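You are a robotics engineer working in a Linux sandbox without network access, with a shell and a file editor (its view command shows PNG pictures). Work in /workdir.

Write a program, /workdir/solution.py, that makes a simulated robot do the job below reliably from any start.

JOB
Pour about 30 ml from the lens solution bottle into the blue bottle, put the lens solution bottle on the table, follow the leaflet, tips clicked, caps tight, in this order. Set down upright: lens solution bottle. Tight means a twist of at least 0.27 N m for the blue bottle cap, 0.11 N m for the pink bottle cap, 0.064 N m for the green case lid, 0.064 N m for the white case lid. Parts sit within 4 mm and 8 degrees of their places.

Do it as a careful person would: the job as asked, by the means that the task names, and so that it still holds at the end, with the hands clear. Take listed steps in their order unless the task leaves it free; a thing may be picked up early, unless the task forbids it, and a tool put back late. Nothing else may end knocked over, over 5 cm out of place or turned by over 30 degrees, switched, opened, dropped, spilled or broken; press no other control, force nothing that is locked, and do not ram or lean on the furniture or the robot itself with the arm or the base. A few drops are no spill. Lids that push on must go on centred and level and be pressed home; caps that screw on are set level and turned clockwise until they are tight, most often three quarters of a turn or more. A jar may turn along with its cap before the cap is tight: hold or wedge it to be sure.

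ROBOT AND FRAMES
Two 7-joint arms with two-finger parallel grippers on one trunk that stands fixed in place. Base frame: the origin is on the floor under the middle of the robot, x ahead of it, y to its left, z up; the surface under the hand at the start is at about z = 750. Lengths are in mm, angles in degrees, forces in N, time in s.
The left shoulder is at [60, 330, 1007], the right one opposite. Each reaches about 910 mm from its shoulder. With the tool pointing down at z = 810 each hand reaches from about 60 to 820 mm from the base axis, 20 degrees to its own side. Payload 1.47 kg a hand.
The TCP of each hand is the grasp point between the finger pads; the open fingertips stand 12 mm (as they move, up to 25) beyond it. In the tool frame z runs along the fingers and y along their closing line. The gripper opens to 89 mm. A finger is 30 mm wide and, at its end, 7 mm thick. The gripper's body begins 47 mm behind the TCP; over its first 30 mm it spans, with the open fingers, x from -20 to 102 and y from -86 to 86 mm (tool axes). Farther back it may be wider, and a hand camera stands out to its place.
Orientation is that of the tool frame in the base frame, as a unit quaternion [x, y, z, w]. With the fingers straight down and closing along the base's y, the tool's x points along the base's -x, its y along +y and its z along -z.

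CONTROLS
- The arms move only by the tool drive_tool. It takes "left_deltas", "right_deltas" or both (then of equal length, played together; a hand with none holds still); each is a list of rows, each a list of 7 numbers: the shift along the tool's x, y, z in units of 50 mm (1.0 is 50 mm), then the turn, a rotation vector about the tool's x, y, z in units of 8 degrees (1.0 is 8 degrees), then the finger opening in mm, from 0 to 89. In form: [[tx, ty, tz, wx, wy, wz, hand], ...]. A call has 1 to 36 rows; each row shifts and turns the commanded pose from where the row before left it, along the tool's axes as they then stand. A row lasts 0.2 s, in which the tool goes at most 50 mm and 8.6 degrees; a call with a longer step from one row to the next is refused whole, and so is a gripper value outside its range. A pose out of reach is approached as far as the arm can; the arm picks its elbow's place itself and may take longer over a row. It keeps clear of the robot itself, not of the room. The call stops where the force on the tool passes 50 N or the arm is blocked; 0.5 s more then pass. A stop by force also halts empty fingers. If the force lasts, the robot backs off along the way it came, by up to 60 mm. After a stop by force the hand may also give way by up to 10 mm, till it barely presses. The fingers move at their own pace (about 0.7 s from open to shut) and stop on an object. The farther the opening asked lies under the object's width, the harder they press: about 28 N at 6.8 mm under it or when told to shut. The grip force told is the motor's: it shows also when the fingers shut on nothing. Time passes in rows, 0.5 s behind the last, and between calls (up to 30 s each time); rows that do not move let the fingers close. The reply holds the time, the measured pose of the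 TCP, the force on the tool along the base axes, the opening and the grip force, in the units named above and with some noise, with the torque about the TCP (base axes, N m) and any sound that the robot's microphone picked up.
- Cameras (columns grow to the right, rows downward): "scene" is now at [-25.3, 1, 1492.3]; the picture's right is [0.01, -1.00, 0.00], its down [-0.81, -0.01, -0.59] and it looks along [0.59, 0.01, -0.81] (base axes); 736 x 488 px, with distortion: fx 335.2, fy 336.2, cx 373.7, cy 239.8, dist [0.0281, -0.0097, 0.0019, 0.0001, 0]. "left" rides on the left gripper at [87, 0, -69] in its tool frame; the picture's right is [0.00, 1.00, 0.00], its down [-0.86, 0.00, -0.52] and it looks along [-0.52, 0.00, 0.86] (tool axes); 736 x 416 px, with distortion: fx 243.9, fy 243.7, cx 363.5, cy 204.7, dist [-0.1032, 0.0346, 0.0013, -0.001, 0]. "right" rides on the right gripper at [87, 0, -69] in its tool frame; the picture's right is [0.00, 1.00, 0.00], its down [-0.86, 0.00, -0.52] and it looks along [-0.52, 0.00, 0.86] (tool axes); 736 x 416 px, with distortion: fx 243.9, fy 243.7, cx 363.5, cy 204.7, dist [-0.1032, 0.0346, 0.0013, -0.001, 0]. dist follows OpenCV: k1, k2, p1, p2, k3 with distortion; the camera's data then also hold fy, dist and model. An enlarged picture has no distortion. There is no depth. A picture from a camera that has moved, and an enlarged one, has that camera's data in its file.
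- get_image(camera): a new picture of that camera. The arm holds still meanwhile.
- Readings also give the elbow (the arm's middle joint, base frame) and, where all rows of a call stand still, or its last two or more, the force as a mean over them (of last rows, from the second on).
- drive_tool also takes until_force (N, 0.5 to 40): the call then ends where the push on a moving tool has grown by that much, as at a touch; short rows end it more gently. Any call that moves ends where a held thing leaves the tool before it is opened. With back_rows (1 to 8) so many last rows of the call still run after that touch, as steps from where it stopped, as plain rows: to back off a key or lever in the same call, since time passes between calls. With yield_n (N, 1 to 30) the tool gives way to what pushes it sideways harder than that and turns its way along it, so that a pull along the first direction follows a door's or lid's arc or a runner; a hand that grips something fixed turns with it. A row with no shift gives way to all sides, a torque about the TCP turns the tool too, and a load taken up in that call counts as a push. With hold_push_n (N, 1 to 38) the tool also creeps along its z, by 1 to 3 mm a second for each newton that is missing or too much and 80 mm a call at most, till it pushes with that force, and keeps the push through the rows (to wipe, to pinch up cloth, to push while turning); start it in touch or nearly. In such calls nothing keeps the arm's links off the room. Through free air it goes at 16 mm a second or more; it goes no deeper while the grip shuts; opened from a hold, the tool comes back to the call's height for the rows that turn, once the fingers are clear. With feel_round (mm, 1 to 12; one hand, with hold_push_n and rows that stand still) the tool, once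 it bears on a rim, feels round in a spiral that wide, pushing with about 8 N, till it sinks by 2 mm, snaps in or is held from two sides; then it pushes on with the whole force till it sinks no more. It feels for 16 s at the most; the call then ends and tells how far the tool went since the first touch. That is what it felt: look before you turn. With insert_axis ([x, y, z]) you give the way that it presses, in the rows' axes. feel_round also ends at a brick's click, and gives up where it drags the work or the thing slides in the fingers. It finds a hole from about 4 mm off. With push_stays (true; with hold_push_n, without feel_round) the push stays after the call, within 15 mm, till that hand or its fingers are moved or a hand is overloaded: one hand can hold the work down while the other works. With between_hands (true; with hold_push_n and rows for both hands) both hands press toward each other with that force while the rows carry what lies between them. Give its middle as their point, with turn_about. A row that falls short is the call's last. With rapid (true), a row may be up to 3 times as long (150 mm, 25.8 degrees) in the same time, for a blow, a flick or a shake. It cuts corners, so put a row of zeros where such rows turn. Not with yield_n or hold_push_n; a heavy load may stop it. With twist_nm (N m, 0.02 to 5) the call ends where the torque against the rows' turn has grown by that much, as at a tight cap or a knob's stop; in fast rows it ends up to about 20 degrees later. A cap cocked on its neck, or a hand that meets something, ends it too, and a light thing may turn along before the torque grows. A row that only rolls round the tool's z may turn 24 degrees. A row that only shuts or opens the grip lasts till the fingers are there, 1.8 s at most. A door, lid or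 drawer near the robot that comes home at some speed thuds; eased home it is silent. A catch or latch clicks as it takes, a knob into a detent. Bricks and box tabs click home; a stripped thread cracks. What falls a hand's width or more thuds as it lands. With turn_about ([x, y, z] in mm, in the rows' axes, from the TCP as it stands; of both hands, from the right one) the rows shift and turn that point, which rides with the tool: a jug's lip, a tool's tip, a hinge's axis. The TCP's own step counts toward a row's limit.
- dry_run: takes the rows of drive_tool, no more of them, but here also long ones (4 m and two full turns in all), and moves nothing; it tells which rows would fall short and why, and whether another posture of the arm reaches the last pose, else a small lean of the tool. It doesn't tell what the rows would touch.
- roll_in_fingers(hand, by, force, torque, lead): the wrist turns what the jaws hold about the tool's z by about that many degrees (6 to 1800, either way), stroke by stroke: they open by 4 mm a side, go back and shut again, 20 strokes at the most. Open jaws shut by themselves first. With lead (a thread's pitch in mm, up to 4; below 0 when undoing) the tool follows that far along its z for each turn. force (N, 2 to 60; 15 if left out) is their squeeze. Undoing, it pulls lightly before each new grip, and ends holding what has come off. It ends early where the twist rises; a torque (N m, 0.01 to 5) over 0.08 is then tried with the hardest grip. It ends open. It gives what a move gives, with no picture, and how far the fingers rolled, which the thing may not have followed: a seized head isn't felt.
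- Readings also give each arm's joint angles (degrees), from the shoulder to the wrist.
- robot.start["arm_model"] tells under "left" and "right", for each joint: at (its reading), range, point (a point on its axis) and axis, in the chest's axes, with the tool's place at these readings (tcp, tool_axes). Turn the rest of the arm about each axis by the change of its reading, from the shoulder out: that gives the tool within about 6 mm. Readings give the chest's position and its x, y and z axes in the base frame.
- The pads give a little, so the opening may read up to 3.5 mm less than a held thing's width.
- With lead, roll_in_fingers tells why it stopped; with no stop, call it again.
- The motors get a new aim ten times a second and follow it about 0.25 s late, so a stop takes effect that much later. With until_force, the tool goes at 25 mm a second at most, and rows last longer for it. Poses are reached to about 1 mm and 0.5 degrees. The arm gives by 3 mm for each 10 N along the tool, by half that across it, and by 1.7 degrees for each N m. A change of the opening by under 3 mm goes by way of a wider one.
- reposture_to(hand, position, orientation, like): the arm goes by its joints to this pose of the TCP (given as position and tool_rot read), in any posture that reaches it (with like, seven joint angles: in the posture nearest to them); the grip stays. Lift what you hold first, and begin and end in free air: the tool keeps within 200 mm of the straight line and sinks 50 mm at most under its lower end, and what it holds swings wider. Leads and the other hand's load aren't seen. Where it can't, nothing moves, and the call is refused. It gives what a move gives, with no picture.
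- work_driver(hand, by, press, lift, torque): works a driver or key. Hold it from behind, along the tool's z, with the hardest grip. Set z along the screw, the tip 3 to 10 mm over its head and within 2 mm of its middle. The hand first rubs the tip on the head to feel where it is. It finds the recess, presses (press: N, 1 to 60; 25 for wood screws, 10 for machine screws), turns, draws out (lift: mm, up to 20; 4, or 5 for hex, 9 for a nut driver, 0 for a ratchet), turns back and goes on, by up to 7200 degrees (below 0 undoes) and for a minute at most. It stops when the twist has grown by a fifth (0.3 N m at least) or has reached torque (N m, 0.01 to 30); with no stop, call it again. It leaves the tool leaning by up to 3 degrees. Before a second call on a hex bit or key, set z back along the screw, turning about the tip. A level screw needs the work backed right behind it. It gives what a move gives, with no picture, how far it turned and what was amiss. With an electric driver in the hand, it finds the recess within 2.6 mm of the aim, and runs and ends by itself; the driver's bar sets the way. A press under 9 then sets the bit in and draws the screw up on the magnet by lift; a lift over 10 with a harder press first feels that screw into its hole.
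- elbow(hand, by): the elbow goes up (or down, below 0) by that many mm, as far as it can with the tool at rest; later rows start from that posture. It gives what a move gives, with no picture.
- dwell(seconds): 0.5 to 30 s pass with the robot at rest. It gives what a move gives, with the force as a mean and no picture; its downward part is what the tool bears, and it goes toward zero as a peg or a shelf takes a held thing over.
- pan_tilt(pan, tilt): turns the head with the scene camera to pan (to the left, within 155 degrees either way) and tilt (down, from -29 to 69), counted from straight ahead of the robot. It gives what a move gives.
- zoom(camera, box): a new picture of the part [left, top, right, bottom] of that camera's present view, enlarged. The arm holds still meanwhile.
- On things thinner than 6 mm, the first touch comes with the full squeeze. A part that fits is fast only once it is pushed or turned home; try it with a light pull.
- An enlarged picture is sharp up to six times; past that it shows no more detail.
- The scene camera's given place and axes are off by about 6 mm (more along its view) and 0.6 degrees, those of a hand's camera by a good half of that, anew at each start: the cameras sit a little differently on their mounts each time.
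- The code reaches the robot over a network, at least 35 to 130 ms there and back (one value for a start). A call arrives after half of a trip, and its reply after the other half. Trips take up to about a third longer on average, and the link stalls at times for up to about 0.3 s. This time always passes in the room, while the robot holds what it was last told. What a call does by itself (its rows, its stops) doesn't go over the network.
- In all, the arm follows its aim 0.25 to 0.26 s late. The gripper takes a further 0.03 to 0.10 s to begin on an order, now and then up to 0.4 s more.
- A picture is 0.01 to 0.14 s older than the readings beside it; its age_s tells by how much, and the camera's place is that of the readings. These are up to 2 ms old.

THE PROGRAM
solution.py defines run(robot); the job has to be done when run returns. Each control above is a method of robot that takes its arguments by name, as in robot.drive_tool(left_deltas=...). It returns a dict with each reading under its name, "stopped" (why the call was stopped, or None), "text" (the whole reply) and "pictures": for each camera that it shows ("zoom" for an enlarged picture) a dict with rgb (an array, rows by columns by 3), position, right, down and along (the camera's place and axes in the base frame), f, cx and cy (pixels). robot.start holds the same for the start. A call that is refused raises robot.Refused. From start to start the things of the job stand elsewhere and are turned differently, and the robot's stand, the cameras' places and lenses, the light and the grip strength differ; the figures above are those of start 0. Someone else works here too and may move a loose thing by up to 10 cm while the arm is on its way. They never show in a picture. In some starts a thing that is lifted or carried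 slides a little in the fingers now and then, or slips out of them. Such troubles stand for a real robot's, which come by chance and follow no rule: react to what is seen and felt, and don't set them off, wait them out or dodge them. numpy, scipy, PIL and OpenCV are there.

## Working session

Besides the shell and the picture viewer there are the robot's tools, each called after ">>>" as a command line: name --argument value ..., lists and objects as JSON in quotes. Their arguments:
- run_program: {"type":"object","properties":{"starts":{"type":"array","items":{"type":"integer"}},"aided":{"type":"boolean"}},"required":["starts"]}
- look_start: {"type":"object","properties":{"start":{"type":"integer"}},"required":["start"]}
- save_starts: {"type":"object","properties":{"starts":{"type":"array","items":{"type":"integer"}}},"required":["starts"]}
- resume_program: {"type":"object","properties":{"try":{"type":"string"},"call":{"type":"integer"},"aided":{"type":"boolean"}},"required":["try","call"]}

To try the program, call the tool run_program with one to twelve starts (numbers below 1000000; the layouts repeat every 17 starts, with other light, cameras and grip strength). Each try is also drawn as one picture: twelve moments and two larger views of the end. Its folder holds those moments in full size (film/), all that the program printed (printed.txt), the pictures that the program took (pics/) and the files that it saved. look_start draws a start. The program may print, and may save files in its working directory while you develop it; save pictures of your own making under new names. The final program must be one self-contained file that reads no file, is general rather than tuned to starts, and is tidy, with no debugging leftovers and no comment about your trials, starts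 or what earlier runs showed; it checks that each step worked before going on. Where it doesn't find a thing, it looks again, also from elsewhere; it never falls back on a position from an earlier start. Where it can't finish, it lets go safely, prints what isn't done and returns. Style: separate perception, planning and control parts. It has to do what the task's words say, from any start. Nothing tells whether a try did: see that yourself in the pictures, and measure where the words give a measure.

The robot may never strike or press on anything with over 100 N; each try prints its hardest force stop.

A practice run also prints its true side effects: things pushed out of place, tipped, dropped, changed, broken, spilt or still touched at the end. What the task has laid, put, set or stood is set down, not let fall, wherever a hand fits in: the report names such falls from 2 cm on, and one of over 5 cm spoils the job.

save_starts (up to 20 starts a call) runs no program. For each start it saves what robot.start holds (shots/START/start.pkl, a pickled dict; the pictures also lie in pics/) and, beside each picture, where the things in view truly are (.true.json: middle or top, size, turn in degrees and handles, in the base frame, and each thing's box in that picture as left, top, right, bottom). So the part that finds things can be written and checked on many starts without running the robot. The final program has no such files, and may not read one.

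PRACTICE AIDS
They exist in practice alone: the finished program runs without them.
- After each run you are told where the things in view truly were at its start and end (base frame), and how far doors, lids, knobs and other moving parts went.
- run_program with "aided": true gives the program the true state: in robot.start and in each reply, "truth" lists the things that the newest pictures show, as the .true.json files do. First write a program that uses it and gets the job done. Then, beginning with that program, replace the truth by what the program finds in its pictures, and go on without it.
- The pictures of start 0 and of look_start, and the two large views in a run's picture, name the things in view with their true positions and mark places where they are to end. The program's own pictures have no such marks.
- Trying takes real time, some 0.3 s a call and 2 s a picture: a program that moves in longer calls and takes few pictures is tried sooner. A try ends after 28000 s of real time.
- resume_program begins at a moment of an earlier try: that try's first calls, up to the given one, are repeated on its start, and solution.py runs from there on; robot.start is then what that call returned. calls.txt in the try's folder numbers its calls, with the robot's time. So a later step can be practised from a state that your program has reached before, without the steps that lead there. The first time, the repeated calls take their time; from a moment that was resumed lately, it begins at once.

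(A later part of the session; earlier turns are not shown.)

View /workdir/pics/m0.png

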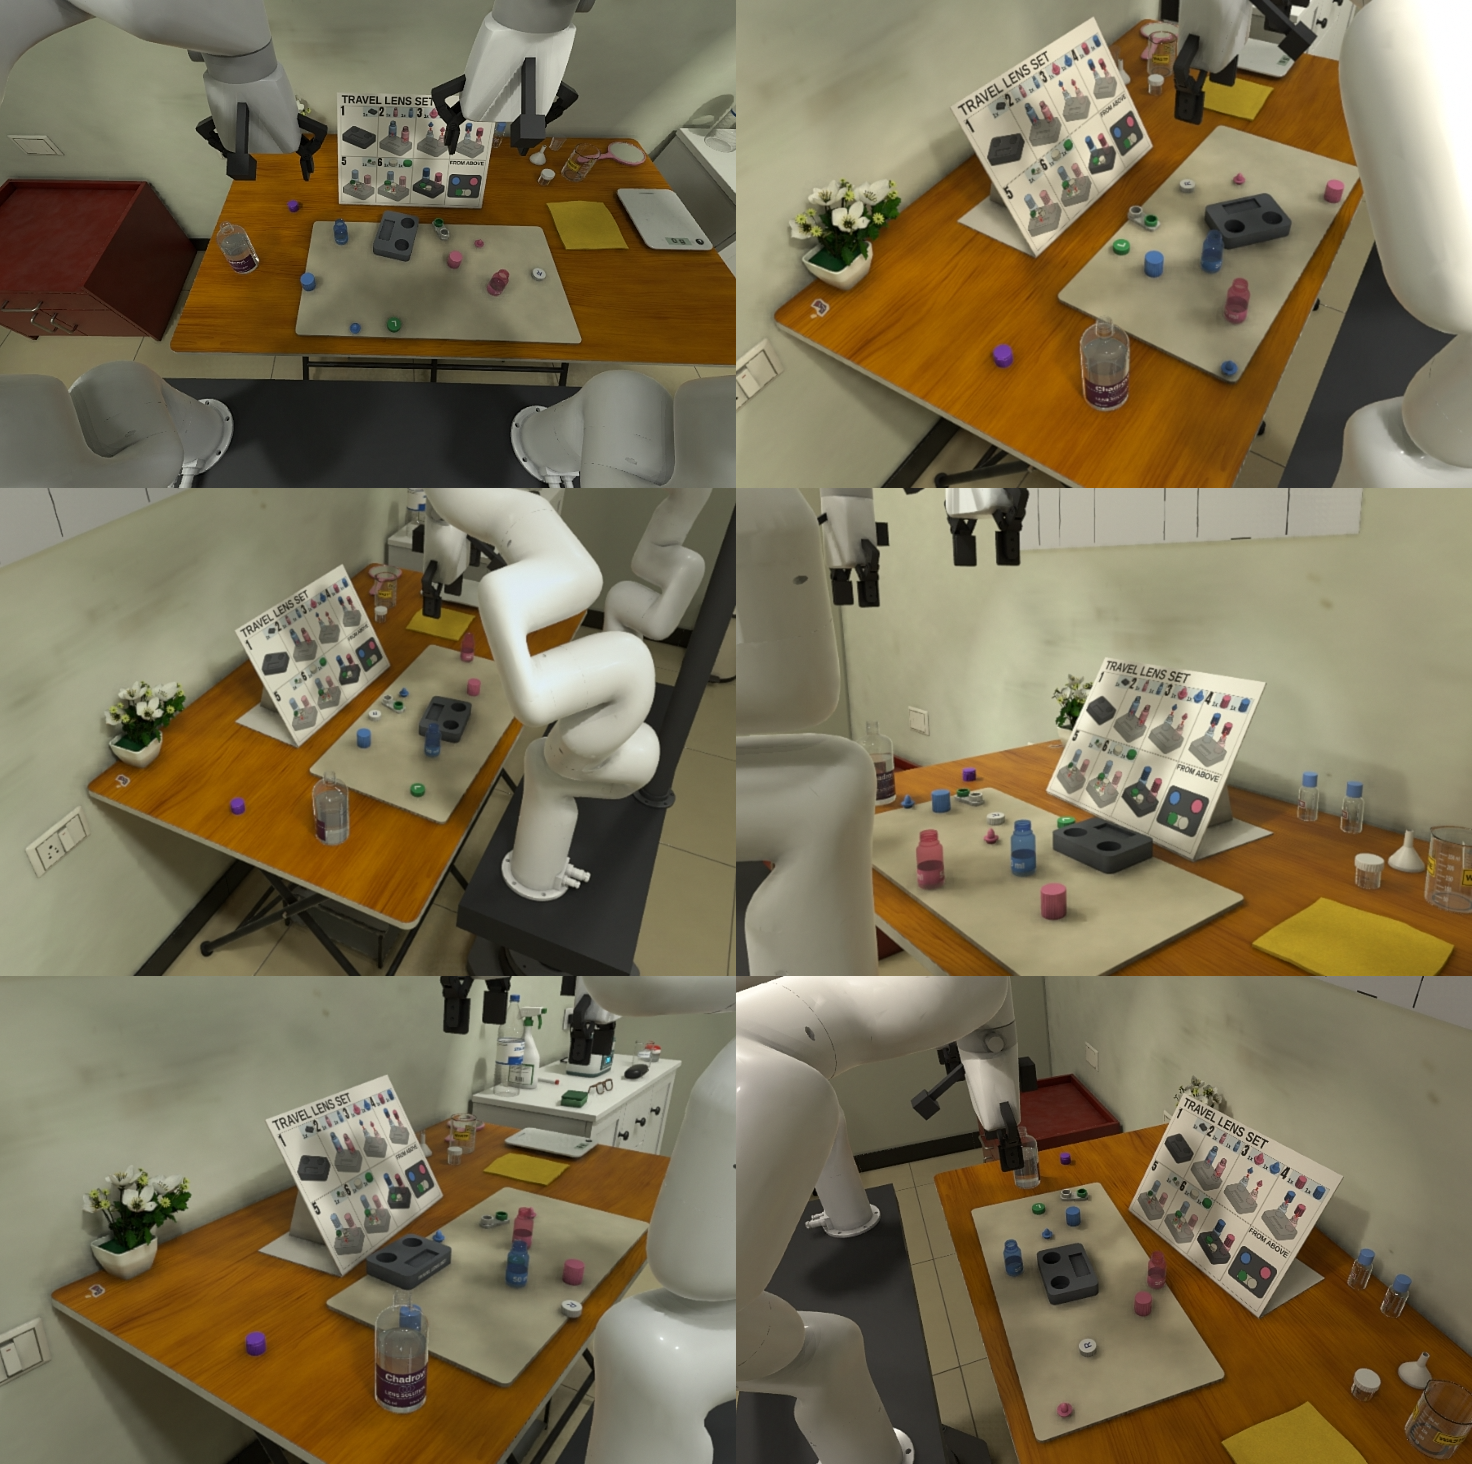

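View /workdir/pics/m1.png

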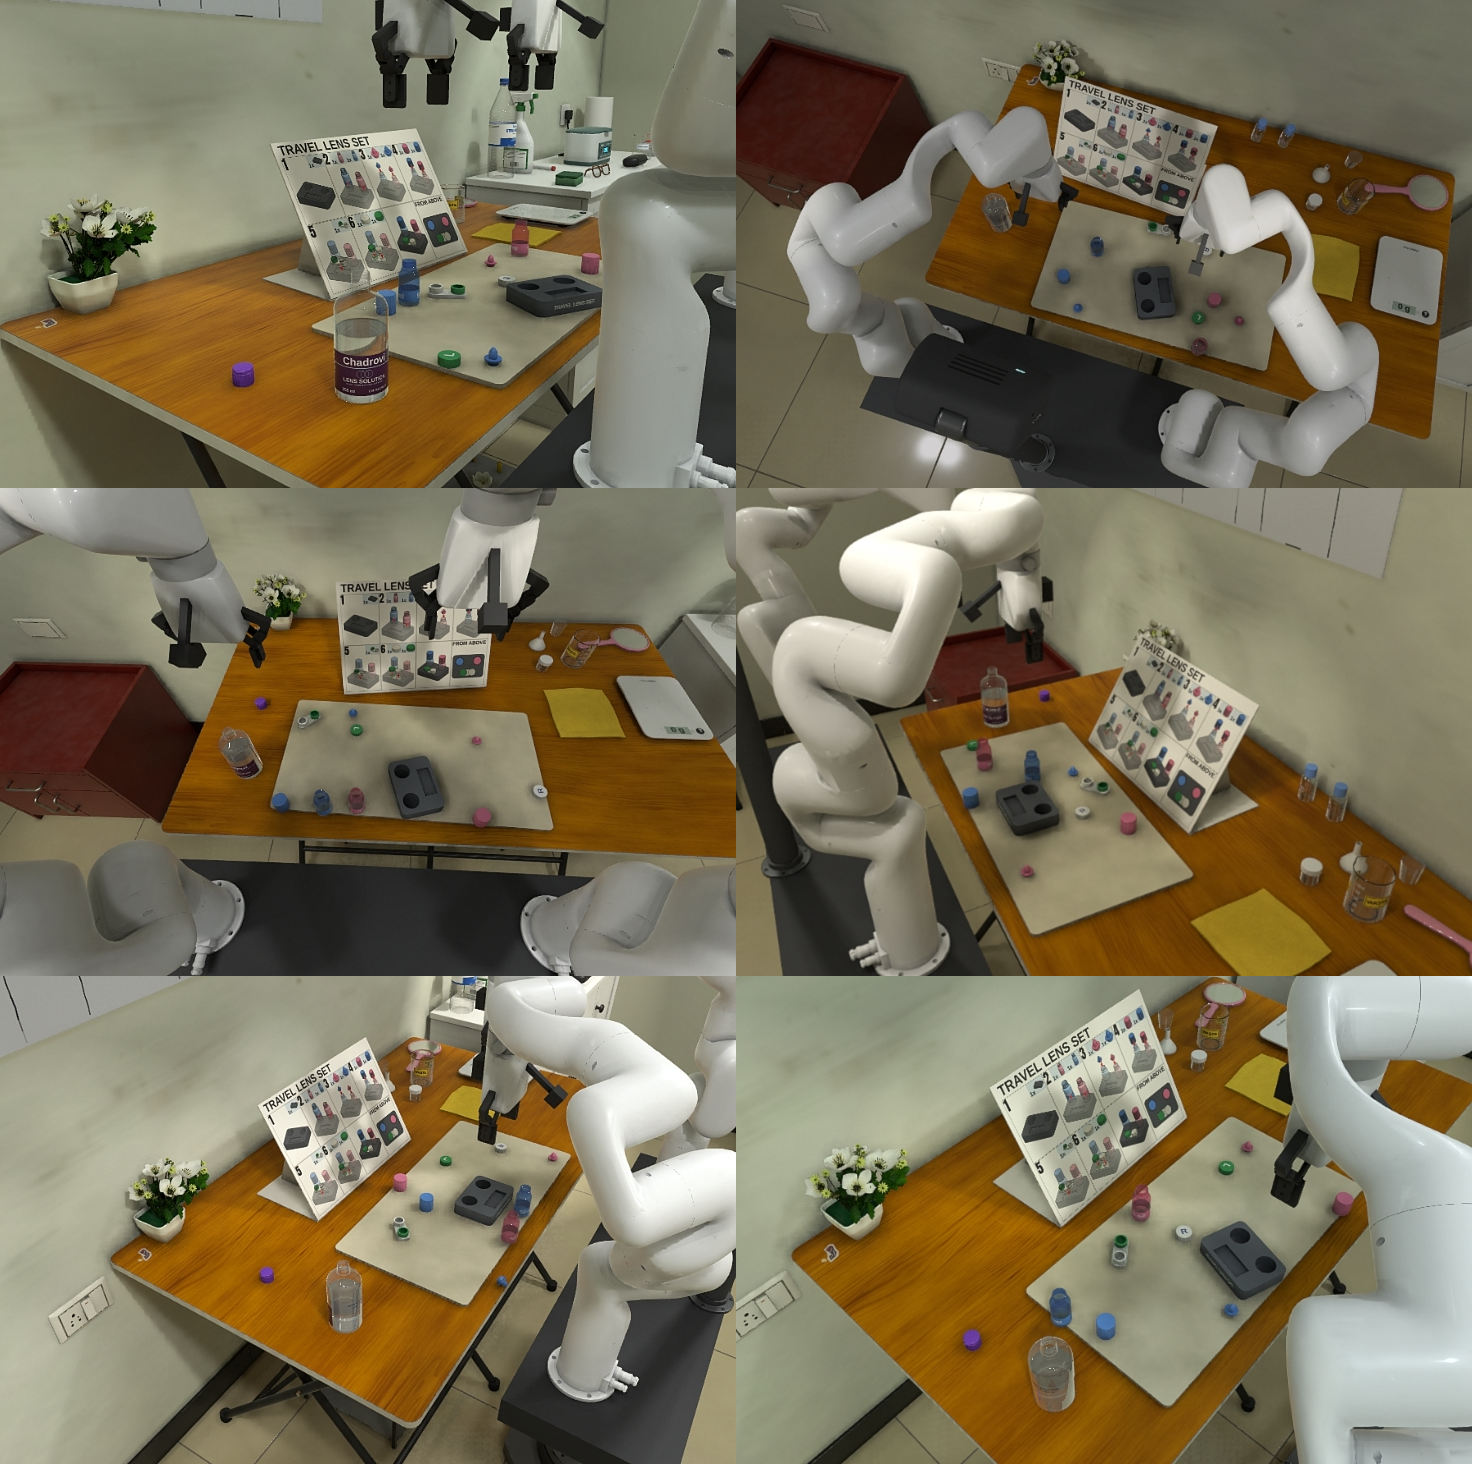

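```bash
cd /workdir; cat > show_truth.py <<'E'
import json,pickle,numpy as np
names=['lens solution bottle','blue bottle','pink bottle','travel caddy','twin case','blue dropper tip','pink dropper tip','blue bottle cap','pink bottle cap','green case lid','white case lid','cream work board']
others=set()
for s in range(17):
    T={}
    for c in ['scene','left','right']:
        for t in json.load(open(f'shots/{s}/pics/000_{c}.true.json'))['things']:
            T[t['name']]=t
    print(s,' '.join(('%s(%d,%d%s)'%(''.join(w[0] for w in n.split()),*T[n]['centre'][:2],(',%d'%T[n]['yaw'] if n in('travel caddy','twin case','cream work board') else '')) if n in T else '-') for n in names))
    for k in T:
        if k not in names and k!='table': print('    ',T[k])
E
python3 show_truth.py
```

```text
0 lsb(443,334) bb(518,91) pb(376,-293) tc(528,-57,166) tc(556,-181,-163) bdt(268,41) pdt(509,-278) bbc(377,160) pbc(450,-203) gcl(278,-46) wcl(418,-409) -
1 lsb(431,258) bb(397,-56) pb(318,31) tc(382,-191,47) tc(557,-108,-14) bdt(285,139) pdt(443,-312) bbc(480,2) pbc(264,-352) gcl(556,-19) wcl(527,-242) cwb(416,-172,-93)
2 lsb(447,423) bb(367,107) pb(443,-317) tc(383,-11,97) tc(526,-16,-19) bdt(522,-73) pdt(296,-254) bbc(520,150) pbc(368,-167) gcl(342,243) wcl(545,46) cwb(411,-23,-92)
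3 lsb(408,343) bb(417,-125) pb(300,-69) tc(549,-150,91) tc(524,197,-84) bdt(423,246) pdt(443,0) bbc(461,191) pbc(373,-250) gcl(577,-29) wcl(499,71) -
4 lsb(367,255) bb(365,-92) pb(416,-226) tc(543,-29,-93) tc(504,-285,67) bdt(554,-148) pdt(457,-357) bbc(435,130) pbc(291,-157) gcl(392,-148) wcl(257,-61) cwb(418,-164,-91)
5 lsb(488,308) bb(366,-18) pb(618,-169) tc(459,-80,85) tc(571,181,160) bdt(463,62) pdt(352,-371) bbc(535,89) pbc(562,-224) gcl(474,165) wcl(431,-270) cwb(476,-89,-93)
6 lsb(385,372) bb(511,87) pb(496,-308) tc(317,-65,-118) tc(479,17,34) bdt(285,215) pdt(505,-194) bbc(515,146) pbc(332,-276) gcl(332,249) wcl(424,-104) cwb(415,-55,-89)
     {'name': 'lens solution bottle flip lid', 'centre': [523.0, 446.0, 771.0], 'moves': 'turns', 'axis': [0.84, 0.55, 0.0], 'pivot': [531.0, 434.0, 768.0], 'now': -0.0, 'shut_open': [0.0, 150.0], 'box': [602, 185, 619, 197]}
     {'name': 'lens solution bottle cap', 'centre': [523.0, 445.0, 759.0], 'size': [28.0, 28.0, 18.0], 'yaw': -72.0, 'tilt': 0, 'foot_top_z': [750.0, 767.0], 'box': [595, 181, 614, 194]}
     {'name': 'leaflet', 'centre': [715.0, -70.0, 883.0], 'size': [420.0, 193.0, 265.0], 'yaw': -94.0, 'tilt': 0, 'foot_top_z': [750.0, 1015.0], 'box': [235, 219, 489, 389]}
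7 lsb(445,311) bb(441,19) pb(260,-314) tc(368,-164,23) tc(555,-127,-86) bdt(268,18) pdt(363,-399) bbc(337,81) pbc(395,-322) gcl(339,-294) wcl(531,-269) cwb(412,-171,-88)
8 lsb(384,340) bb(279,136) pb(286,61) tc(337,-72,15) tc(529,210,132) bdt(556,91) pdt(477,-236) bbc(283,233) pbc(267,-216) gcl(499,78) wcl(339,-362) cwb(429,-62,-92)
     {'name': 'lens solution bottle flip lid', 'centre': [584.0, 355.0, 771.0], 'moves': 'turns', 'axis': [0.98, 0.17, 0.0], 'pivot': [586.0, 341.0, 768.0], 'now': -0.0, 'shut_open': [0.0, 150.0], 'box': [542, 196, 555, 207]}
     {'name': 'lens solution bottle cap', 'centre': [584.0, 355.0, 759.0], 'size': [28.0, 28.0, 18.0], 'yaw': -95.0, 'tilt': 0, 'foot_top_z': [750.0, 767.0], 'box': [538, 193, 551, 204]}
9 lsb(443,310) bb(421,6) pb(342,108) tc(366,-95,-92) tc(532,-89,127) bdt(512,-16) pdt(294,-271) bbc(269,-13) pbc(528,-247) gcl(345,204) wcl(466,-160) cwb(421,-97,-92)
10 lsb(498,467) bb(330,-29) pb(318,73) tc(419,-11,-90) tc(538,181,-45) bdt(274,206) pdt(345,-280) bbc(530,75) pbc(622,42) gcl(577,-117) wcl(480,-249) cwb(474,-11,-90)
11 lsb(523,463) bb(607,362) pb(657,90) tc(444,57,161) tc(625,189,127) bdt(398,156) pdt(606,-204) bbc(533,330) pbc(373,-184) gcl(604,-124) wcl(563,75) -
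12 lsb(534,370) bb(593,122) pb(537,-342) tc(426,-85,-130) tc(615,-66,-21) bdt(648,33) pdt(633,-299) bbc(557,191) pbc(611,-155) gcl(401,117) wcl(464,-310) -
13 lsb(409,348) bb(576,-11) pb(438,4) tc(360,-129,-177) tc(523,-207,-169) bdt(291,199) pdt(383,-288) bbc(420,218) pbc(461,-349) gcl(324,-2) wcl(523,48) cwb(426,-97,-90)
     {'name': 'lens solution bottle flip lid', 'centre': [569.0, 339.0, 771.0], 'moves': 'turns', 'axis': [0.98, 0.22, 0.0], 'pivot': [573.0, 325.0, 768.0], 'now': -0.0, 'shut_open': [0.0, 150.0], 'box': [574, 213, 589, 225]}
     {'name': 'lens solution bottle cap', 'centre': [570.0, 339.0, 759.0], 'size': [28.0, 28.0, 18.0], 'yaw': -92.0, 'tilt': 0, 'foot_top_z': [750.0, 767.0], 'box': [569, 209, 584, 222]}
14 lsb(398,319) bb(263,9) pb(253,-177) tc(353,-125,-91) tc(519,-135,-173) bdt(504,59) pdt(318,-241) bbc(536,6) pbc(295,-317) gcl(505,-306) wcl(446,-122) cwb(408,-126,-91)
     {'name': 'lens solution bottle flip lid', 'centre': [592.0, 318.0, 771.0], 'moves': 'turns', 'axis': [0.99, 0.17, 0.0], 'pivot': [595.0, 304.0, 768.0], 'now': -0.0, 'shut_open': [0.0, 150.0], 'box': [551, 209, 564, 218]}
15 lsb(442,316) bb(332,-196) pb(571,-245) tc(380,-67,-16) tc(595,25,-105) bdt(335,44) pdt(524,-85) bbc(585,-143) pbc(318,-288) gcl(319,136) wcl(425,-230) cwb(477,-93,-92)
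16 lsb(449,402) bb(318,138) pb(459,85) tc(283,-45,-88) tc(548,-172,-2) bdt(496,216) pdt(354,-332) bbc(529,-61) pbc(536,53) gcl(444,167) wcl(377,128) cwb(419,-40,-93)
```

```bash
mkdir -p /workdir/dev; cd /workdir; cat > dev/lib0.py <<'E'
import numpy as np, cv2, pickle, time
from scipy.spatial.transform import Rotation as Rot
def Rz(d): return Rot.from_euler('z',d,degrees=True).as_matrix()
def Ry(d): return Rot.from_euler('y',d,degrees=True).as_matrix()
def Rx(d): return Rot.from_euler('x',d,degrees=True).as_matrix()
DOWN=np.array([[-1,0,0],[0,1,0],[0,0,-1.]])
class Arm:
    def __init__(s,robot,name):
        s.r=robot;s.n=name;s.take(robot.start); s.w=89
    def take(s,rep):
        s.rep=rep
        s.p=np.array(rep[s.n+'_position'],float); s.R=Rot.from_quat(rep[s.n+'_tool_rot']).as_matrix()
    def rows(s,p,R,w,step=40,turn=7.5):
        p=np.array(p,float)
        rv=Rot.from_matrix(s.R.T@R).as_rotvec(degrees=True)
        n=max(1,int(np.ceil(max(np.linalg.norm(p-s.p)/step,np.linalg.norm(rv)/turn))))
        out=[];Rc=s.R
        for i in range(n):
            out.append(list(Rc.T@(p-s.p)/n/50)+list(rv/n/8)+[w])
            Rc=Rc@Rot.from_rotvec(rv/n,degrees=True).as_matrix()
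        return out
    def go(s,p,R=None,w=None,step=40,turn=7.5,**kw):
        if R is None:R=s.R
        if w is not None:s.w=w
        rows=s.rows(p,R,s.w,step,turn)
        for i in range(0,len(rows),36):
            rep=s.r.drive_tool(**{s.n+'_deltas':rows[i:i+36]},**kw)
            s.take(rep)
            if rep['stopped']: print('stopped',rep['stopped']);break
        return rep
def save(pic,name):
    cv2.imwrite(name+'.png',pic['rgb'][:,:,::-1]); pickle.dump(pic,open(name+'.pkl','wb'))
E
cat dev/lib0.py > solution.py; cat >> solution.py <<'E'
def run(robot):
    L=Arm(robot,'left');R=Arm(robot,'right')
    print([ (t['name']) for t in robot.start.get('truth',[])] if isinstance(robot.start.get('truth'),list) else robot.start.get('truth'))
    rep=L.go([350,330,1150])
    print(rep['text'],rep['pictures'].keys())
    rep=R.go([560,-70,1020],Ry(-25)@DOWN)
    print(rep['text'],rep['pictures'].keys())
    rep=robot.get_image(camera='right'); print(rep['text'])
    save(rep['pictures']['right'],'a')
    rep=robot.zoom(camera='scene',box=[260,120,480,290]); print(rep['text'],{k:v for k,v in rep['pictures']['zoom'].items() if k!='rgb'},rep['pictures']['zoom']['rgb'].shape)
    save(rep['pictures']['zoom'],'z0')
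    rep=R.go([530,-70,1000],Ry(-40)@DOWN)
    rep=robot.get_image(camera='right'); print(rep['text'])
    save(rep['pictures']['right'],'b')
    for i,b in enumerate([[230,100,370,200],[350,100,490,200],[230,180,370,280],[350,180,490,280]]):
        rep=robot.zoom(camera='right',box=b)
        save(rep['pictures']['zoom'],'z%d'%(i+1))
E
```

```text
(no output)
```

>>> run_program --starts '[6]' --aided true

```text
start 6: the program ran to its end; ended at 5 s after 10 calls; force stops 0; side effects: none; picture: runs/002_start6/film.png
truly, at the start (base frame, mm): lens solution bottle middle [385.0, 372.0, 828.0], turned -132.0 degrees; blue bottle middle [511.0, 87.0, 796.0], turned 46.0 degrees; table top [665.0, 80.0, 750.0], turned -90.0 degrees; travel caddy middle [317.0, -65.0, 772.0], turned -118.0 degrees; pink bottle middle [496.0, -308.0, 796.0], turned -132.0 degrees; twin case middle [479.0, 17.0, 767.0], turned 34.0 degrees; blue dropper tip middle [285.0, 215.0, 770.0], turned 165.0 degrees; blue bottle cap middle [515.0, 146.0, 775.0], turned 18.0 degrees; pink dropper tip middle [505.0, -194.0, 770.0], turned 8.0 degrees; pink bottle cap middle [332.0, -276.0, 775.0], turned 1.0 degrees; green case lid middle [332.0, 249.0, 764.0], turned -67.0 degrees; white case lid middle [424.0, -104.0, 764.0], turned -80.0 degrees; cream work board middle [415.0, -55.0, 754.0], turned -89.0 degrees; lens solution bottle flip lid middle [523.0, 446.0, 771.0], turned to -0.0 degrees (shut 0.0, open 150.0); lens solution bottle cap middle [523.0, 445.0, 759.0], turned -72.0 degrees; leaflet middle [715.0, -70.0, 883.0], turned -94.0 degrees
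truly, at the end (base frame, mm): lens solution bottle middle [385.0, 372.0, 828.0], turned -132.0 degrees; blue bottle middle [511.0, 87.0, 796.0], turned 46.0 degrees; table top [665.0, 80.0, 750.0], turned -90.0 degrees; travel caddy middle [317.0, -65.0, 772.0], turned -118.0 degrees; pink bottle middle [496.0, -308.0, 796.0], turned -132.0 degrees; twin case middle [479.0, 17.0, 767.0], turned 34.0 degrees; blue dropper tip middle [285.0, 215.0, 770.0], turned 165.0 degrees; blue bottle cap middle [515.0, 146.0, 775.0], turned 18.0 degrees; pink dropper tip middle [505.0, -194.0, 770.0], turned 8.0 degrees; pink bottle cap middle [332.0, -276.0, 775.0], turned 1.0 degrees; green case lid middle [332.0, 249.0, 764.0], turned -67.0 degrees; white case lid middle [424.0, -104.0, 764.0], turned -80.0 degrees; leaflet middle [715.0, -70.0, 883.0], turned -94.0 degrees; cream work board middle [415.0, -55.0, 754.0], turned -89.0 degrees; lens solution bottle flip lid middle [523.0, 446.0, 771.0], turned to -0.0 degrees (shut 0.0, open 150.0); lens solution bottle cap middle [523.0, 445.0, 759.0], turned -72.0 degrees
truly, parts that move: lens solution bottle flip lid turns from 0 (shut) to 150 (open) degrees: -0 at the start, -0 to -0 on the way, -0 at the end
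['lens solution bottle', 'blue bottle', 'table', 'travel caddy', 'pink bottle', 'twin case', 'blue dropper tip', 'blue bottle cap', 'pink dropper tip', 'pink bottle cap', 'green case lid', 'white case lid', 'cream work board', 'lens solution bottle flip lid', 'lens solution bottle cap', 'leaflet']
time: 1.2
left_position: [349.0, 331.6, 1151.6]
left_tool_rot: [0.0, 1.0, -0.002, 0.001]
left_wrist_force: [-0.4, -0.4, 0.2]
left_moment: [0.0, 0.0, 0.0]
left_width: 88.6
left_grip_force: 0.0
left_joint angles: [41.4, -39.1, -24.5, 116.0, -15.2, 100.0, -160.9]
left_elbow: [-37.5, 443.2, 1265.8]
right_position: [384.0, -77.1, 1121.4]
right_tool_rot: [0.0, 1.0, 0.0, 0.0]
right_wrist_force: [-0.7, 0.2, -0.2]
right_moment: [0.0, -0.01, 0.01]
right_width: 89.1
right_grip_force: 0.1
right_joint angles: [39.3, -12.1, -1.1, 104.4, -0.2, 87.7, -141.8]
right_elbow: [55.8, -333.8, 1303.4]
left joints allow a turn about the tool's z of: [80.0, -360.0]
chest position: [0.1, -0.0, 1007.0]
chest axes: [[1.0, 0.0, -0.0001], [0.0, 1.0, 0.0001], [0.0001, -0.0001, 1.0]] dict_keys([])
time: 3.0
left_position: [349.3, 331.3, 1151.9]
left_tool_rot: [0.0, 1.0, 0.0, 0.0]
left_wrist_force: [-0.2, 0.2, -0.3]
left_moment: [-0.04, 0.0, 0.02]
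left_width: 88.6
left_grip_force: 0.0
left_joint angles: [41.4, -38.8, -24.5, 115.8, -15.3, 100.1, -160.8]
left_elbow: [-35.7, 443.7, 1264.3]
right_position: [560.2, -67.3, 1019.8]
right_tool_rot: [0.0, 0.976, 0.001, 0.216]
right_wrist_force: [-0.4, 0.3, 0.4]
right_moment: [0.01, 0.06, -0.02]
right_width: 89.1
right_grip_force: 0.1
right_joint angles: [34.4, 1.9, -3.0, 113.7, -18.1, 44.2, -137.8]
right_elbow: [113.2, -297.9, 1297.4]
right joints allow a turn about the tool's z of: [310.0, -30.0]
chest position: [0.0, 0.2, 1007.0]
chest axes: [[1.0, 0.0, 0.0], [0.0, 1.0, -0.0001], [0.0, 0.0001, 1.0]] dict_keys([])
taken
2.87 times; it has an f, cx and cy of its own {'position': array([ -92.9,  956.3, 1145.8]), 'right': array([-0.7872, -0.6166,  0.    ]), 'down': array([-0.1631,  0.2082, -0.9644]), 'along': array([ 0.5947, -0.7592, -0.2645]), 'f': 1884.4, 'cx': 378.5, 'cy': 342.7, 'age_s': 0.05} (486, 736, 3)
taken
```

```bash
cd /workdir; ls runs/002_start6 runs/002_start6/*/; cat runs/002_start6/calls.txt; cd runs/002_start6; python3 -c "
from PIL import Image
import glob
fs=['b.png','z1.png','z2.png','z3.png','z4.png']
W=Image.new('RGB',(736*2,416*3))
for i,f in enumerate(fs):
    f=glob.glob('**/'+f,recursive=True)[0]
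    W.paste(Image.open(f).rotate(180),((i%2)*736,(i//2)*416))
W.save('/workdir/pics/t.png')"
```

```text
runs/002_start6:
a.pkl
a.png
b.pkl
b.png
calls.txt
film
film.png
pics
printed.txt
solution.py
z0.pkl
z0.png
z1.pkl
z1.png
z2.pkl
z2.png
z3.pkl
z3.png
z4.pkl
z4.png

runs/002_start6/film/:
00_0s.png
01_0s.png
02_0s.png
03_0s.png
04_0s.png
05_0s.png
06_5s.png
07_5s.png
08_5s.png
09_5s.png
10_5s.png
11_5s.png

runs/002_start6/pics/:
000_left.json
000_left.png
000_right.json
000_right.png
000_scene.json
000_scene.png
003_right.json
003_right.png
004_zoom.json
004_zoom.png
006_right.json
006_right.png
007_zoom.json
007_zoom.png
008_zoom.json
008_zoom.png
009_zoom.json
009_zoom.png
010_zoom.json
010_zoom.png
1 1.2 s drive_tool
2 3.0 s drive_tool
3 3.0 s get_image
4 3.1 s zoom
5 4.3 s drive_tool
6 4.4 s get_image
7 4.5 s zoom
8 4.6 s zoom
9 4.7 s zoom
10 4.8 s zoom
```

View /workdir/pics/t.png

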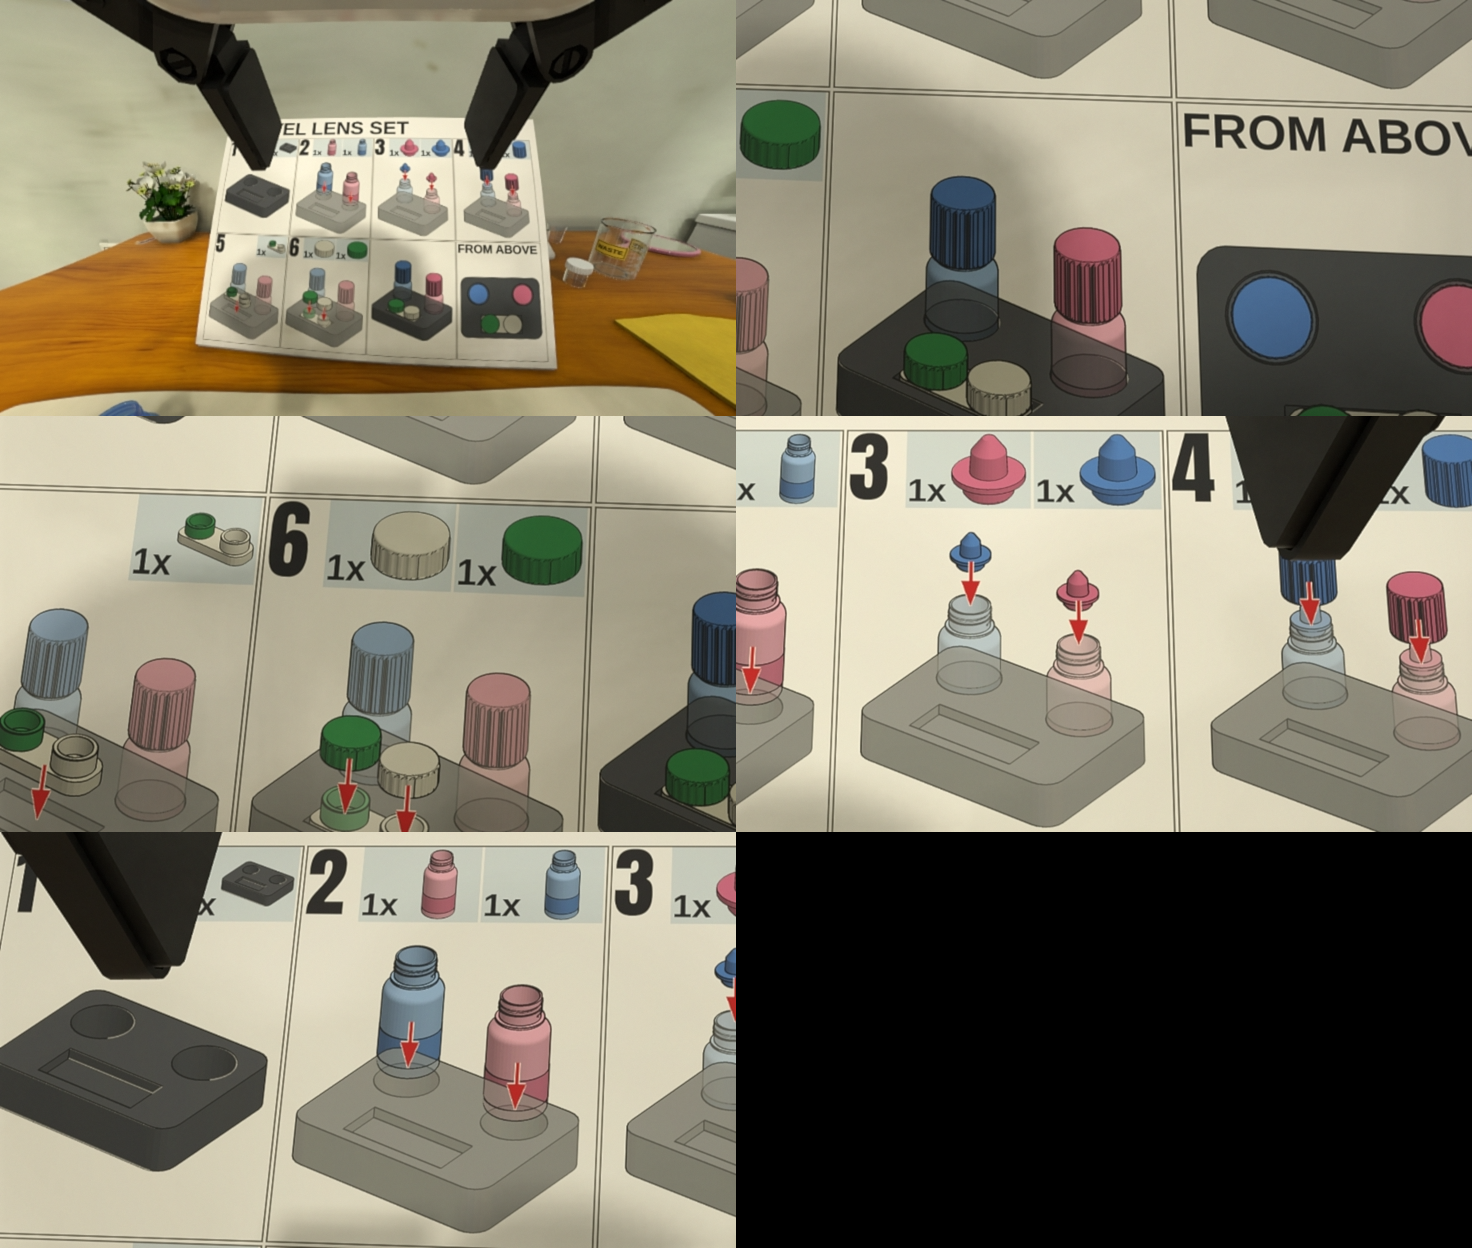

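```bash
cd /workdir; cat dev/lib0.py > solution.py; cat >> solution.py <<'E'
def proj(pic,P):
    d=np.array(P,float)-pic['position']
    x=np.array([[d@pic['right'],d@pic['down'],d@pic['along']]])
    K=np.array([[pic['f'],0,pic['cx']],[0,pic.get('fy',pic['f']),pic['cy']],[0,0,1]])
    return cv2.projectPoints(x,np.zeros(3),np.zeros(3),K,np.array(pic.get('dist',[0]*5),float))[0][0,0]
def run(robot):
    L=Arm(robot,'left');R=Arm(robot,'right')
    T={t['name']:t for t in robot.start['truth']}
    for tgt in ([350,330,1150],[450,300,1000],[455,300,1000],[455,300,995],[300,200,1000],[350,400,1150]):
        for k in range(3):
            rep=L.go(tgt,DOWN)
            print(tgt,np.round(L.p-tgt,1),np.round(Rot.from_matrix(L.R@DOWN.T).as_rotvec(degrees=True),2),rep['time'])
        rep=robot.dwell(seconds=1);L.take(rep)
        print('dw',np.round(L.p-tgt,1),np.round(Rot.from_matrix(L.R@DOWN.T).as_rotvec(degrees=True),2),rep['time'])
    for s in (0.5,0.5,0.5,2,2,2,2,8,8,8,8,30,30,30):
        rep=robot.dwell(seconds=s); print(s,rep['left_wrist_force'],rep['left_moment'],rep['right_wrist_force'],rep['right_moment'])
    print(rep['text'])
    rep=L.go([350,400,1150],DOWN)
    rep=robot.drive_tool(left_deltas=[[0,0,0,0,0,0,89]]*10); print(rep['text'])
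    for nm in ['travel caddy']:
        c=np.array(T[nm]['centre'])
        Rr=Ry(31)@DOWN
        Rr=DOWN@Ry(31.13)
        cam=c+[0,0,260]
        p=cam-Rr@np.array([87,0,-69])
        R.go(p,Rr);R.go(p,Rr)
        rep=robot.get_image(camera='right');pic=rep['pictures']['right'];save(pic,'top')
        print(pic['along'],pic['position'])
        u=proj(pic,c)
        rep=robot.zoom(camera='right',box=[u[0]-130,u[1]-74,u[0]+130,u[1]+74]);save(rep['pictures']['zoom'],'caddy');print(rep['text'])
        rep=robot.zoom(camera='right',box=[u[0]-90,u[1]-90,u[0]+90,u[1]+90]);save(rep['pictures']['zoom'],'caddy2');print(rep['text'],rep['pictures']['zoom']['rgb'].shape)
E
```

```text
(no output)
```

>>> run_program --starts '[6]' --aided true

```text
start 6: the program ran to its end; ended at 171 s after 45 calls; force stops 0; side effects: none; picture: runs/003_start6/film.png
truly, at the start (base frame, mm): lens solution bottle middle [385.0, 372.0, 828.0], turned -132.0 degrees; blue bottle middle [511.0, 87.0, 796.0], turned 46.0 degrees; table top [665.0, 80.0, 750.0], turned -90.0 degrees; travel caddy middle [317.0, -65.0, 772.0], turned -118.0 degrees; pink bottle middle [496.0, -308.0, 796.0], turned -132.0 degrees; twin case middle [479.0, 17.0, 767.0], turned 34.0 degrees; blue dropper tip middle [285.0, 215.0, 770.0], turned 165.0 degrees; blue bottle cap middle [515.0, 146.0, 775.0], turned 18.0 degrees; pink dropper tip middle [505.0, -194.0, 770.0], turned 8.0 degrees; pink bottle cap middle [332.0, -276.0, 775.0], turned 1.0 degrees; green case lid middle [332.0, 249.0, 764.0], turned -67.0 degrees; white case lid middle [424.0, -104.0, 764.0], turned -80.0 degrees; cream work board middle [415.0, -55.0, 754.0], turned -89.0 degrees; lens solution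 bottle flip lid middle [523.0, 446.0, 771.0], turned to -0.0 degrees (shut 0.0, open 150.0); lens solution bottle cap middle [523.0, 445.0, 759.0], turned -72.0 degrees; leaflet middle [715.0, -70.0, 883.0], turned -94.0 degrees
truly, at the end (base frame, mm): lens solution bottle middle [385.0, 372.0, 828.0], turned -132.0 degrees; blue bottle middle [511.0, 87.0, 796.0], turned 46.0 degrees; table top [665.0, 80.0, 750.0], turned -90.0 degrees; travel caddy middle [317.0, -65.0, 772.0], turned -118.0 degrees; pink bottle middle [496.0, -308.0, 796.0], turned -132.0 degrees; twin case middle [479.0, 17.0, 767.0], turned 34.0 degrees; blue dropper tip middle [285.0, 215.0, 770.0], turned 165.0 degrees; blue bottle cap middle [515.0, 146.0, 775.0], turned 18.0 degrees; pink dropper tip middle [505.0, -194.0, 770.0], turned 8.0 degrees; pink bottle cap middle [332.0, -276.0, 775.0], turned 1.0 degrees; green case lid middle [332.0, 249.0, 764.0], turned -67.0 degrees; white case lid middle [424.0, -104.0, 764.0], turned -80.0 degrees; cream work board middle [415.0, -55.0, 754.0], turned -89.0 degrees; leaflet middle [715.0, -70.0, 883.0], turned -94.0 degrees; lens solution bottle flip lid middle [523.0, 446.0, 771.0], turned to -0.0 degrees (shut 0.0, open 150.0); lens solution bottle cap middle [523.0, 445.0, 759.0], turned -72.0 degrees
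truly, parts that move: lens solution bottle flip lid turns from 0 (shut) to 150 (open) degrees: -0 at the start, -0 to -0 on the way, -0 at the end
5, -0.1] [0.02, -0.04, 0.0] [-0.5, 0.4, 0.0] [0.0, 0.03, -0.01]
2 [-0.4, 0.2, -1.2] [0.02, 0.0, 0.03] [-0.4, 0.2, 0.7] [0.04, 0.0, 0.01]
2 [-0.5, 0.4, -0.2] [0.0, 0.01, -0.01] [0.7, -0.7, 0.1] [0.0, 0.02, -0.01]
8 [-0.2, 0.2, 1.3] [0.02, -0.01, 0.03] [-0.2, -0.3, 0.4] [0.0, 0.02, 0.0]
8 [0.4, -0.1, -0.9] [0.0, 0.0, -0.01] [0.2, 0.0, 0.3] [-0.02, 0.01, 0.03]
8 [0.2, -0.4, -0.2] [0.02, 0.01, 0.02] [1.3, -1.0, 0.9] [0.0, 0.01, -0.02]
8 [-0.1, -0.2, -0.2] [0.0, -0.02, -0.01] [1.1, -0.1, 0.0] [0.04, 0.02, -0.02]
30 [-0.1, -0.6, 0.5] [0.01, -0.01, -0.01] [0.4, -0.6, 0.7] [-0.02, 0.02, -0.02]
30 [-0.3, -0.6, -0.6] [0.02, 0.0, -0.01] [0.0, 0.5, -0.1] [0.01, 0.02, 0.05]
30 [-0.4, -0.4, -0.8] [0.01, 0.03, -0.01] [-0.3, 0.4, -0.1] [-0.03, -0.03, 0.02]
time: 165.2
left_position: [349.8, 399.4, 1150.6]
left_tool_rot: [0.0, 1.0, 0.001, -0.002]
left_wrist_force: [-0.4, -0.4, -0.8]
left_mean force: [0.04, 0.01, 0.04]
left_moment: [0.01, 0.03, -0.01]
left_width: 88.6
left_grip_force: 0.0
left_joint angles: [46.9, -43.8, -33.6, 114.1, -23.3, 103.6, -164.5]
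left_elbow: [-35.4, 474.0, 1252.5]
right_position: [384.0, -77.1, 1121.5]
right_tool_rot: [0.0, 1.0, 0.0, 0.0]
right_wrist_force: [-0.3, 0.4, -0.1]
right_mean force: [0.07, -0.02, 0.01]
right_moment: [-0.03, -0.03, 0.02]
right_width: 89.1
right_grip_force: 0.1
right_joint angles: [39.3, -12.1, -1.1, 104.4, -0.2, 87.7, -141.8]
right_elbow: [55.8, -333.8, 1303.4]
chest position: [0.0, 0.1, 1007.0]
chest axes: [[1.0, 0.0, 0.0], [0.0, 1.0, 0.0], [0.0, 0.0, 1.0]]
time: 168.5
left_position: [350.5, 400.2, 1149.2]
left_tool_rot: [0.0, 1.0, 0.0, 0.004]
left_wrist_force: [-0.8, 0.5, 0.2]
left_mean force: [-0.06, 0.03, 0.17]
left_moment: [0.02, -0.03, -0.02]
left_width: 88.6
left_grip_force: 0.0
left_joint angles: [46.7, -44.5, -33.5, 114.8, -23.6, 102.9, -164.4]
left_elbow: [-34.7, 478.3, 1248.5]
right_position: [384.0, -77.1, 1121.5]
right_tool_rot: [0.0, 1.0, 0.0, 0.0]
right_wrist_force: [0.0, 0.2, -0.3]
right_mean force: [0.05, -0.05, -0.03]
right_moment: [0.03, -0.01, -0.02]
right_width: 89.1
right_grip_force: 0.2
right_joint angles: [39.3, -12.1, -1.1, 104.4, -0.2, 87.7, -141.8]
right_elbow: [55.8, -333.8, 1303.4]
left joints allow a turn about the tool's z of: [70.0, -360.0]
chest position: [0.0, 0.1, 1007.0]
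chest axes: [[1.0, 0.0, 0.0], [0.0, 1.0, 0.0], [0.0, 0.0, 1.0]]
[ 6.e-04  3.e-03 -1.e+00] [ 317.9  -63.9 1030.2]
2.70 times; it has an f, cx and cy of its own
2.25 times; it has an f, cx and cy of its own (416, 736, 3)
```

```bash
cd /workdir; head -32 runs/003_start6/printed.txt
```

```text
[350, 330, 1150] [-0.9  1.5  1.9] [-0.23 -0.11  0.  ] 1.2
[350, 330, 1150] [ 0.4  0.  -1.4] [0.   0.11 0.  ] 1.9
[350, 330, 1150] [-0.4 -0.7 -1.2] [0. 0. 0.] 2.7
dw [-0.4 -0.6 -1.2] [0. 0. 0.] 4.2
[450, 300, 1000] [ 1.4 -1.2  1.2] [0.   0.23 0.  ] 5.8
[450, 300, 1000] [ 0.  -0.3 -0.4] [ 0.34 -0.34  0.  ] 6.5
[450, 300, 1000] [ 0.1 -0.1 -0.7] [0.   0.11 0.  ] 7.2
dw [ 0.1 -0.2 -0.6] [0.   0.11 0.  ] 8.8
[455, 300, 1000] [0.3 1.5 0.2] [0.   0.11 0.  ] 9.5
[455, 300, 1000] [-0.1 -0.5  0.3] [0.   0.11 0.  ] 10.3
[455, 300, 1000] [-0.8  0.7 -0.9] [0.   0.11 0.  ] 11.0
dw [-0.7  0.6 -0.7] [0.   0.11 0.  ] 12.6
[455, 300, 995] [ 0.3 -0.4  0. ] [-0.34 -0.23  0.  ] 13.3
[455, 300, 995] [-0.2  0.4  0. ] [0.   0.11 0.  ] 14.0
[455, 300, 995] [ 0.1 -0.5  1.2] [ 0.23 -0.34  0.  ] 14.8
dw [0.1 0.  0.7] [ 0.23 -0.34  0.  ] 16.3
[300, 200, 1000] [ 0.5 -2.4  1.1] [ 0.   -0.11  0.  ] 18.0
[300, 200, 1000] [ 1.   0.6 -0.1] [-0.11  0.    0.  ] 18.7
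[300, 200, 1000] [-0.4  0.7  0. ] [-0.11  0.    0.  ] 19.5
dw [-0.3  0.7  0. ] [-0.11  0.    0.  ] 21.1
[350, 400, 1150] [-0.4  1.1  1.3] [ 0.    0.23 -0.11] 23.0
[350, 400, 1150] [-0.6 -0.4 -1.7] [0.11 0.23 0.  ] 23.8
[350, 400, 1150] [ 0.2 -1.2  0.6] [0.11 0.11 0.  ] 24.5
dw [-0.2 -0.6  0.6] [0.11 0.23 0.  ] 26.1
0.5 [0.4, -0.5, -0.3] [0.02, -0.01, 0.01] [-0.2, -1.3, 0.3] [0.04, -0.04, 0.01]
0.5 [-0.2, -0.3, 0.1] [-0.02, 0.0, -0.01] [-0.4, 0.1, 1.3] [0.0, 0.01, 0.02]
0.5 [-0.2, 0.0, 0.5] [-0.01, 0.0, -0.03] [-0.2, 0.5, -0.4] [-0.02, 0.0, 0.05]
2 [-0.7, 0.6, 0.1] [-0.02, 0.02, -0.04] [0.2, 0.1, -0.3] [-0.01, 0.0, -0.02]
2 [-0.3, -0.5, -0.1] [0.02, -0.04, 0.0] [-0.5, 0.4, 0.0] [0.0, 0.03, -0.01]
2 [-0.4, 0.2, -1.2] [0.02, 0.0, 0.03] [-0.4, 0.2, 0.7] [0.04, 0.0, 0.01]
2 [-0.5, 0.4, -0.2] [0.0, 0.01, -0.01] [0.7, -0.7, 0.1] [0.0, 0.02, -0.01]
8 [-0.2, 0.2, 1.3] [0.02, -0.01, 0.03] [-0.2, -0.3, 0.4] [0.0, 0.02, 0.0]
```

View /workdir/runs/003_start6/caddy.png

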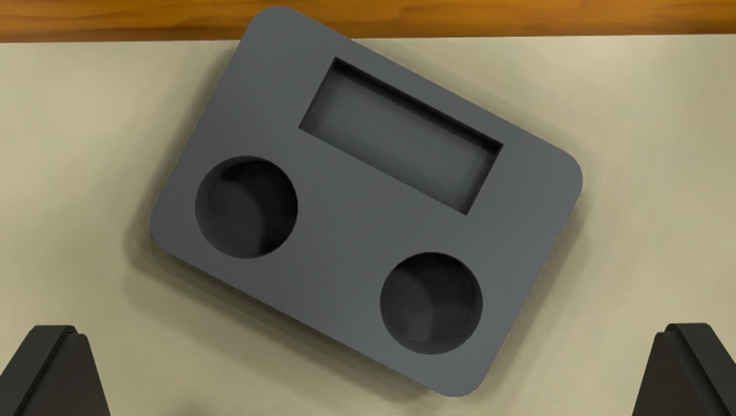

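```bash
cd /workdir; cat >> dev/lib0.py <<'E'
def proj(pic,P):
    d=np.array(P,float)-pic['position']
    x=np.array([[d@pic['right'],d@pic['down'],d@pic['along']]])
    K=np.array([[pic['f'],0,pic['cx']],[0,pic.get('fy',pic['f']),pic['cy']],[0,0,1]])
    return cv2.projectPoints(x,np.zeros(3),np.zeros(3),K,np.array(pic.get('dist',[0]*5),float))[0][0,0]
CAMP=np.array([87,0,-69.])
def campic(A):
    return dict(position=A.p+A.R@CAMP,right=A.R@[0,1,0],down=A.R@[-.856,0,-.517],along=A.R@[-.517,0,.856],f=243.9,cx=363.5,cy=204.7,dist=[-0.1032,0.0346,0.0013,-0.001,0])
def zoomat(robot,A,P,half,name):
    pic=campic(A);u=proj(pic,P);h=half*243.9/np.linalg.norm(np.array(P)-pic['position'])
    rep=robot.zoom(camera=A.n,box=[float(u[0]-h*1.77),float(u[1]-h),float(u[0]+h*1.77),float(u[1]+h)])
    A.take(rep) if A.n+'_position' in rep else None
    save(rep['pictures']['zoom'],name);return rep
E
cat dev/lib0.py > solution.py; cat >> solution.py <<'E'
def run(robot):
    L=Arm(robot,'left');R=Arm(robot,'right')
    T={t['name']:t for t in robot.start['truth']}
    p0=L.p.copy()
    for k in range(6):
        rep=robot.drive_tool(left_deltas=[[0,0,0,0,0,0,89]]);print('zero',np.round(rep['left_position']-p0,1),rep['left_tool_rot'])
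    for k in range(12):
        rep=robot.drive_tool(left_deltas=[[0,0,.2,0,0,0,89],[0,0,-.2,0,0,0,89]]);print('pm',np.round(rep['left_position']-p0,1),rep['left_tool_rot'])
    for k in range(12):
        rep=robot.drive_tool(left_deltas=[[0,0,.01,0,0,0,89]]);print('small',np.round(rep['left_position']-p0,1),rep['left_tool_rot'])
    L.take(rep)
    L.go([350,400,1150],DOWN)
    # right camera looks at things
    def look(A,P,d,el,az):
        a=np.array([np.cos(np.radians(el))*np.cos(np.radians(az)),np.cos(np.radians(el))*np.sin(np.radians(az)),-np.sin(np.radians(el))])
        Rr=Rz(az)@Ry(-(90-el-31.13))@DOWN
        cam=np.array(P)-a*d
        p=cam-Rr@CAMP
        A.go(p,Rr)
    for nm,h in [('pink bottle',50),('pink dropper tip',22),('pink bottle cap',30),('white case lid',22),('twin case',40),('blue bottle',50)]:
        c=np.array(T[nm]['centre'])
        look(R,c,260,90,0); rep=zoomat(robot,R,c,h,nm.replace(' ','_')+'_top')
        look(R,c,330,40,0); rep=zoomat(robot,R,c,h,nm.replace(' ','_')+'_side')
    print(rep.keys())
E
```

```text
(no output)
```

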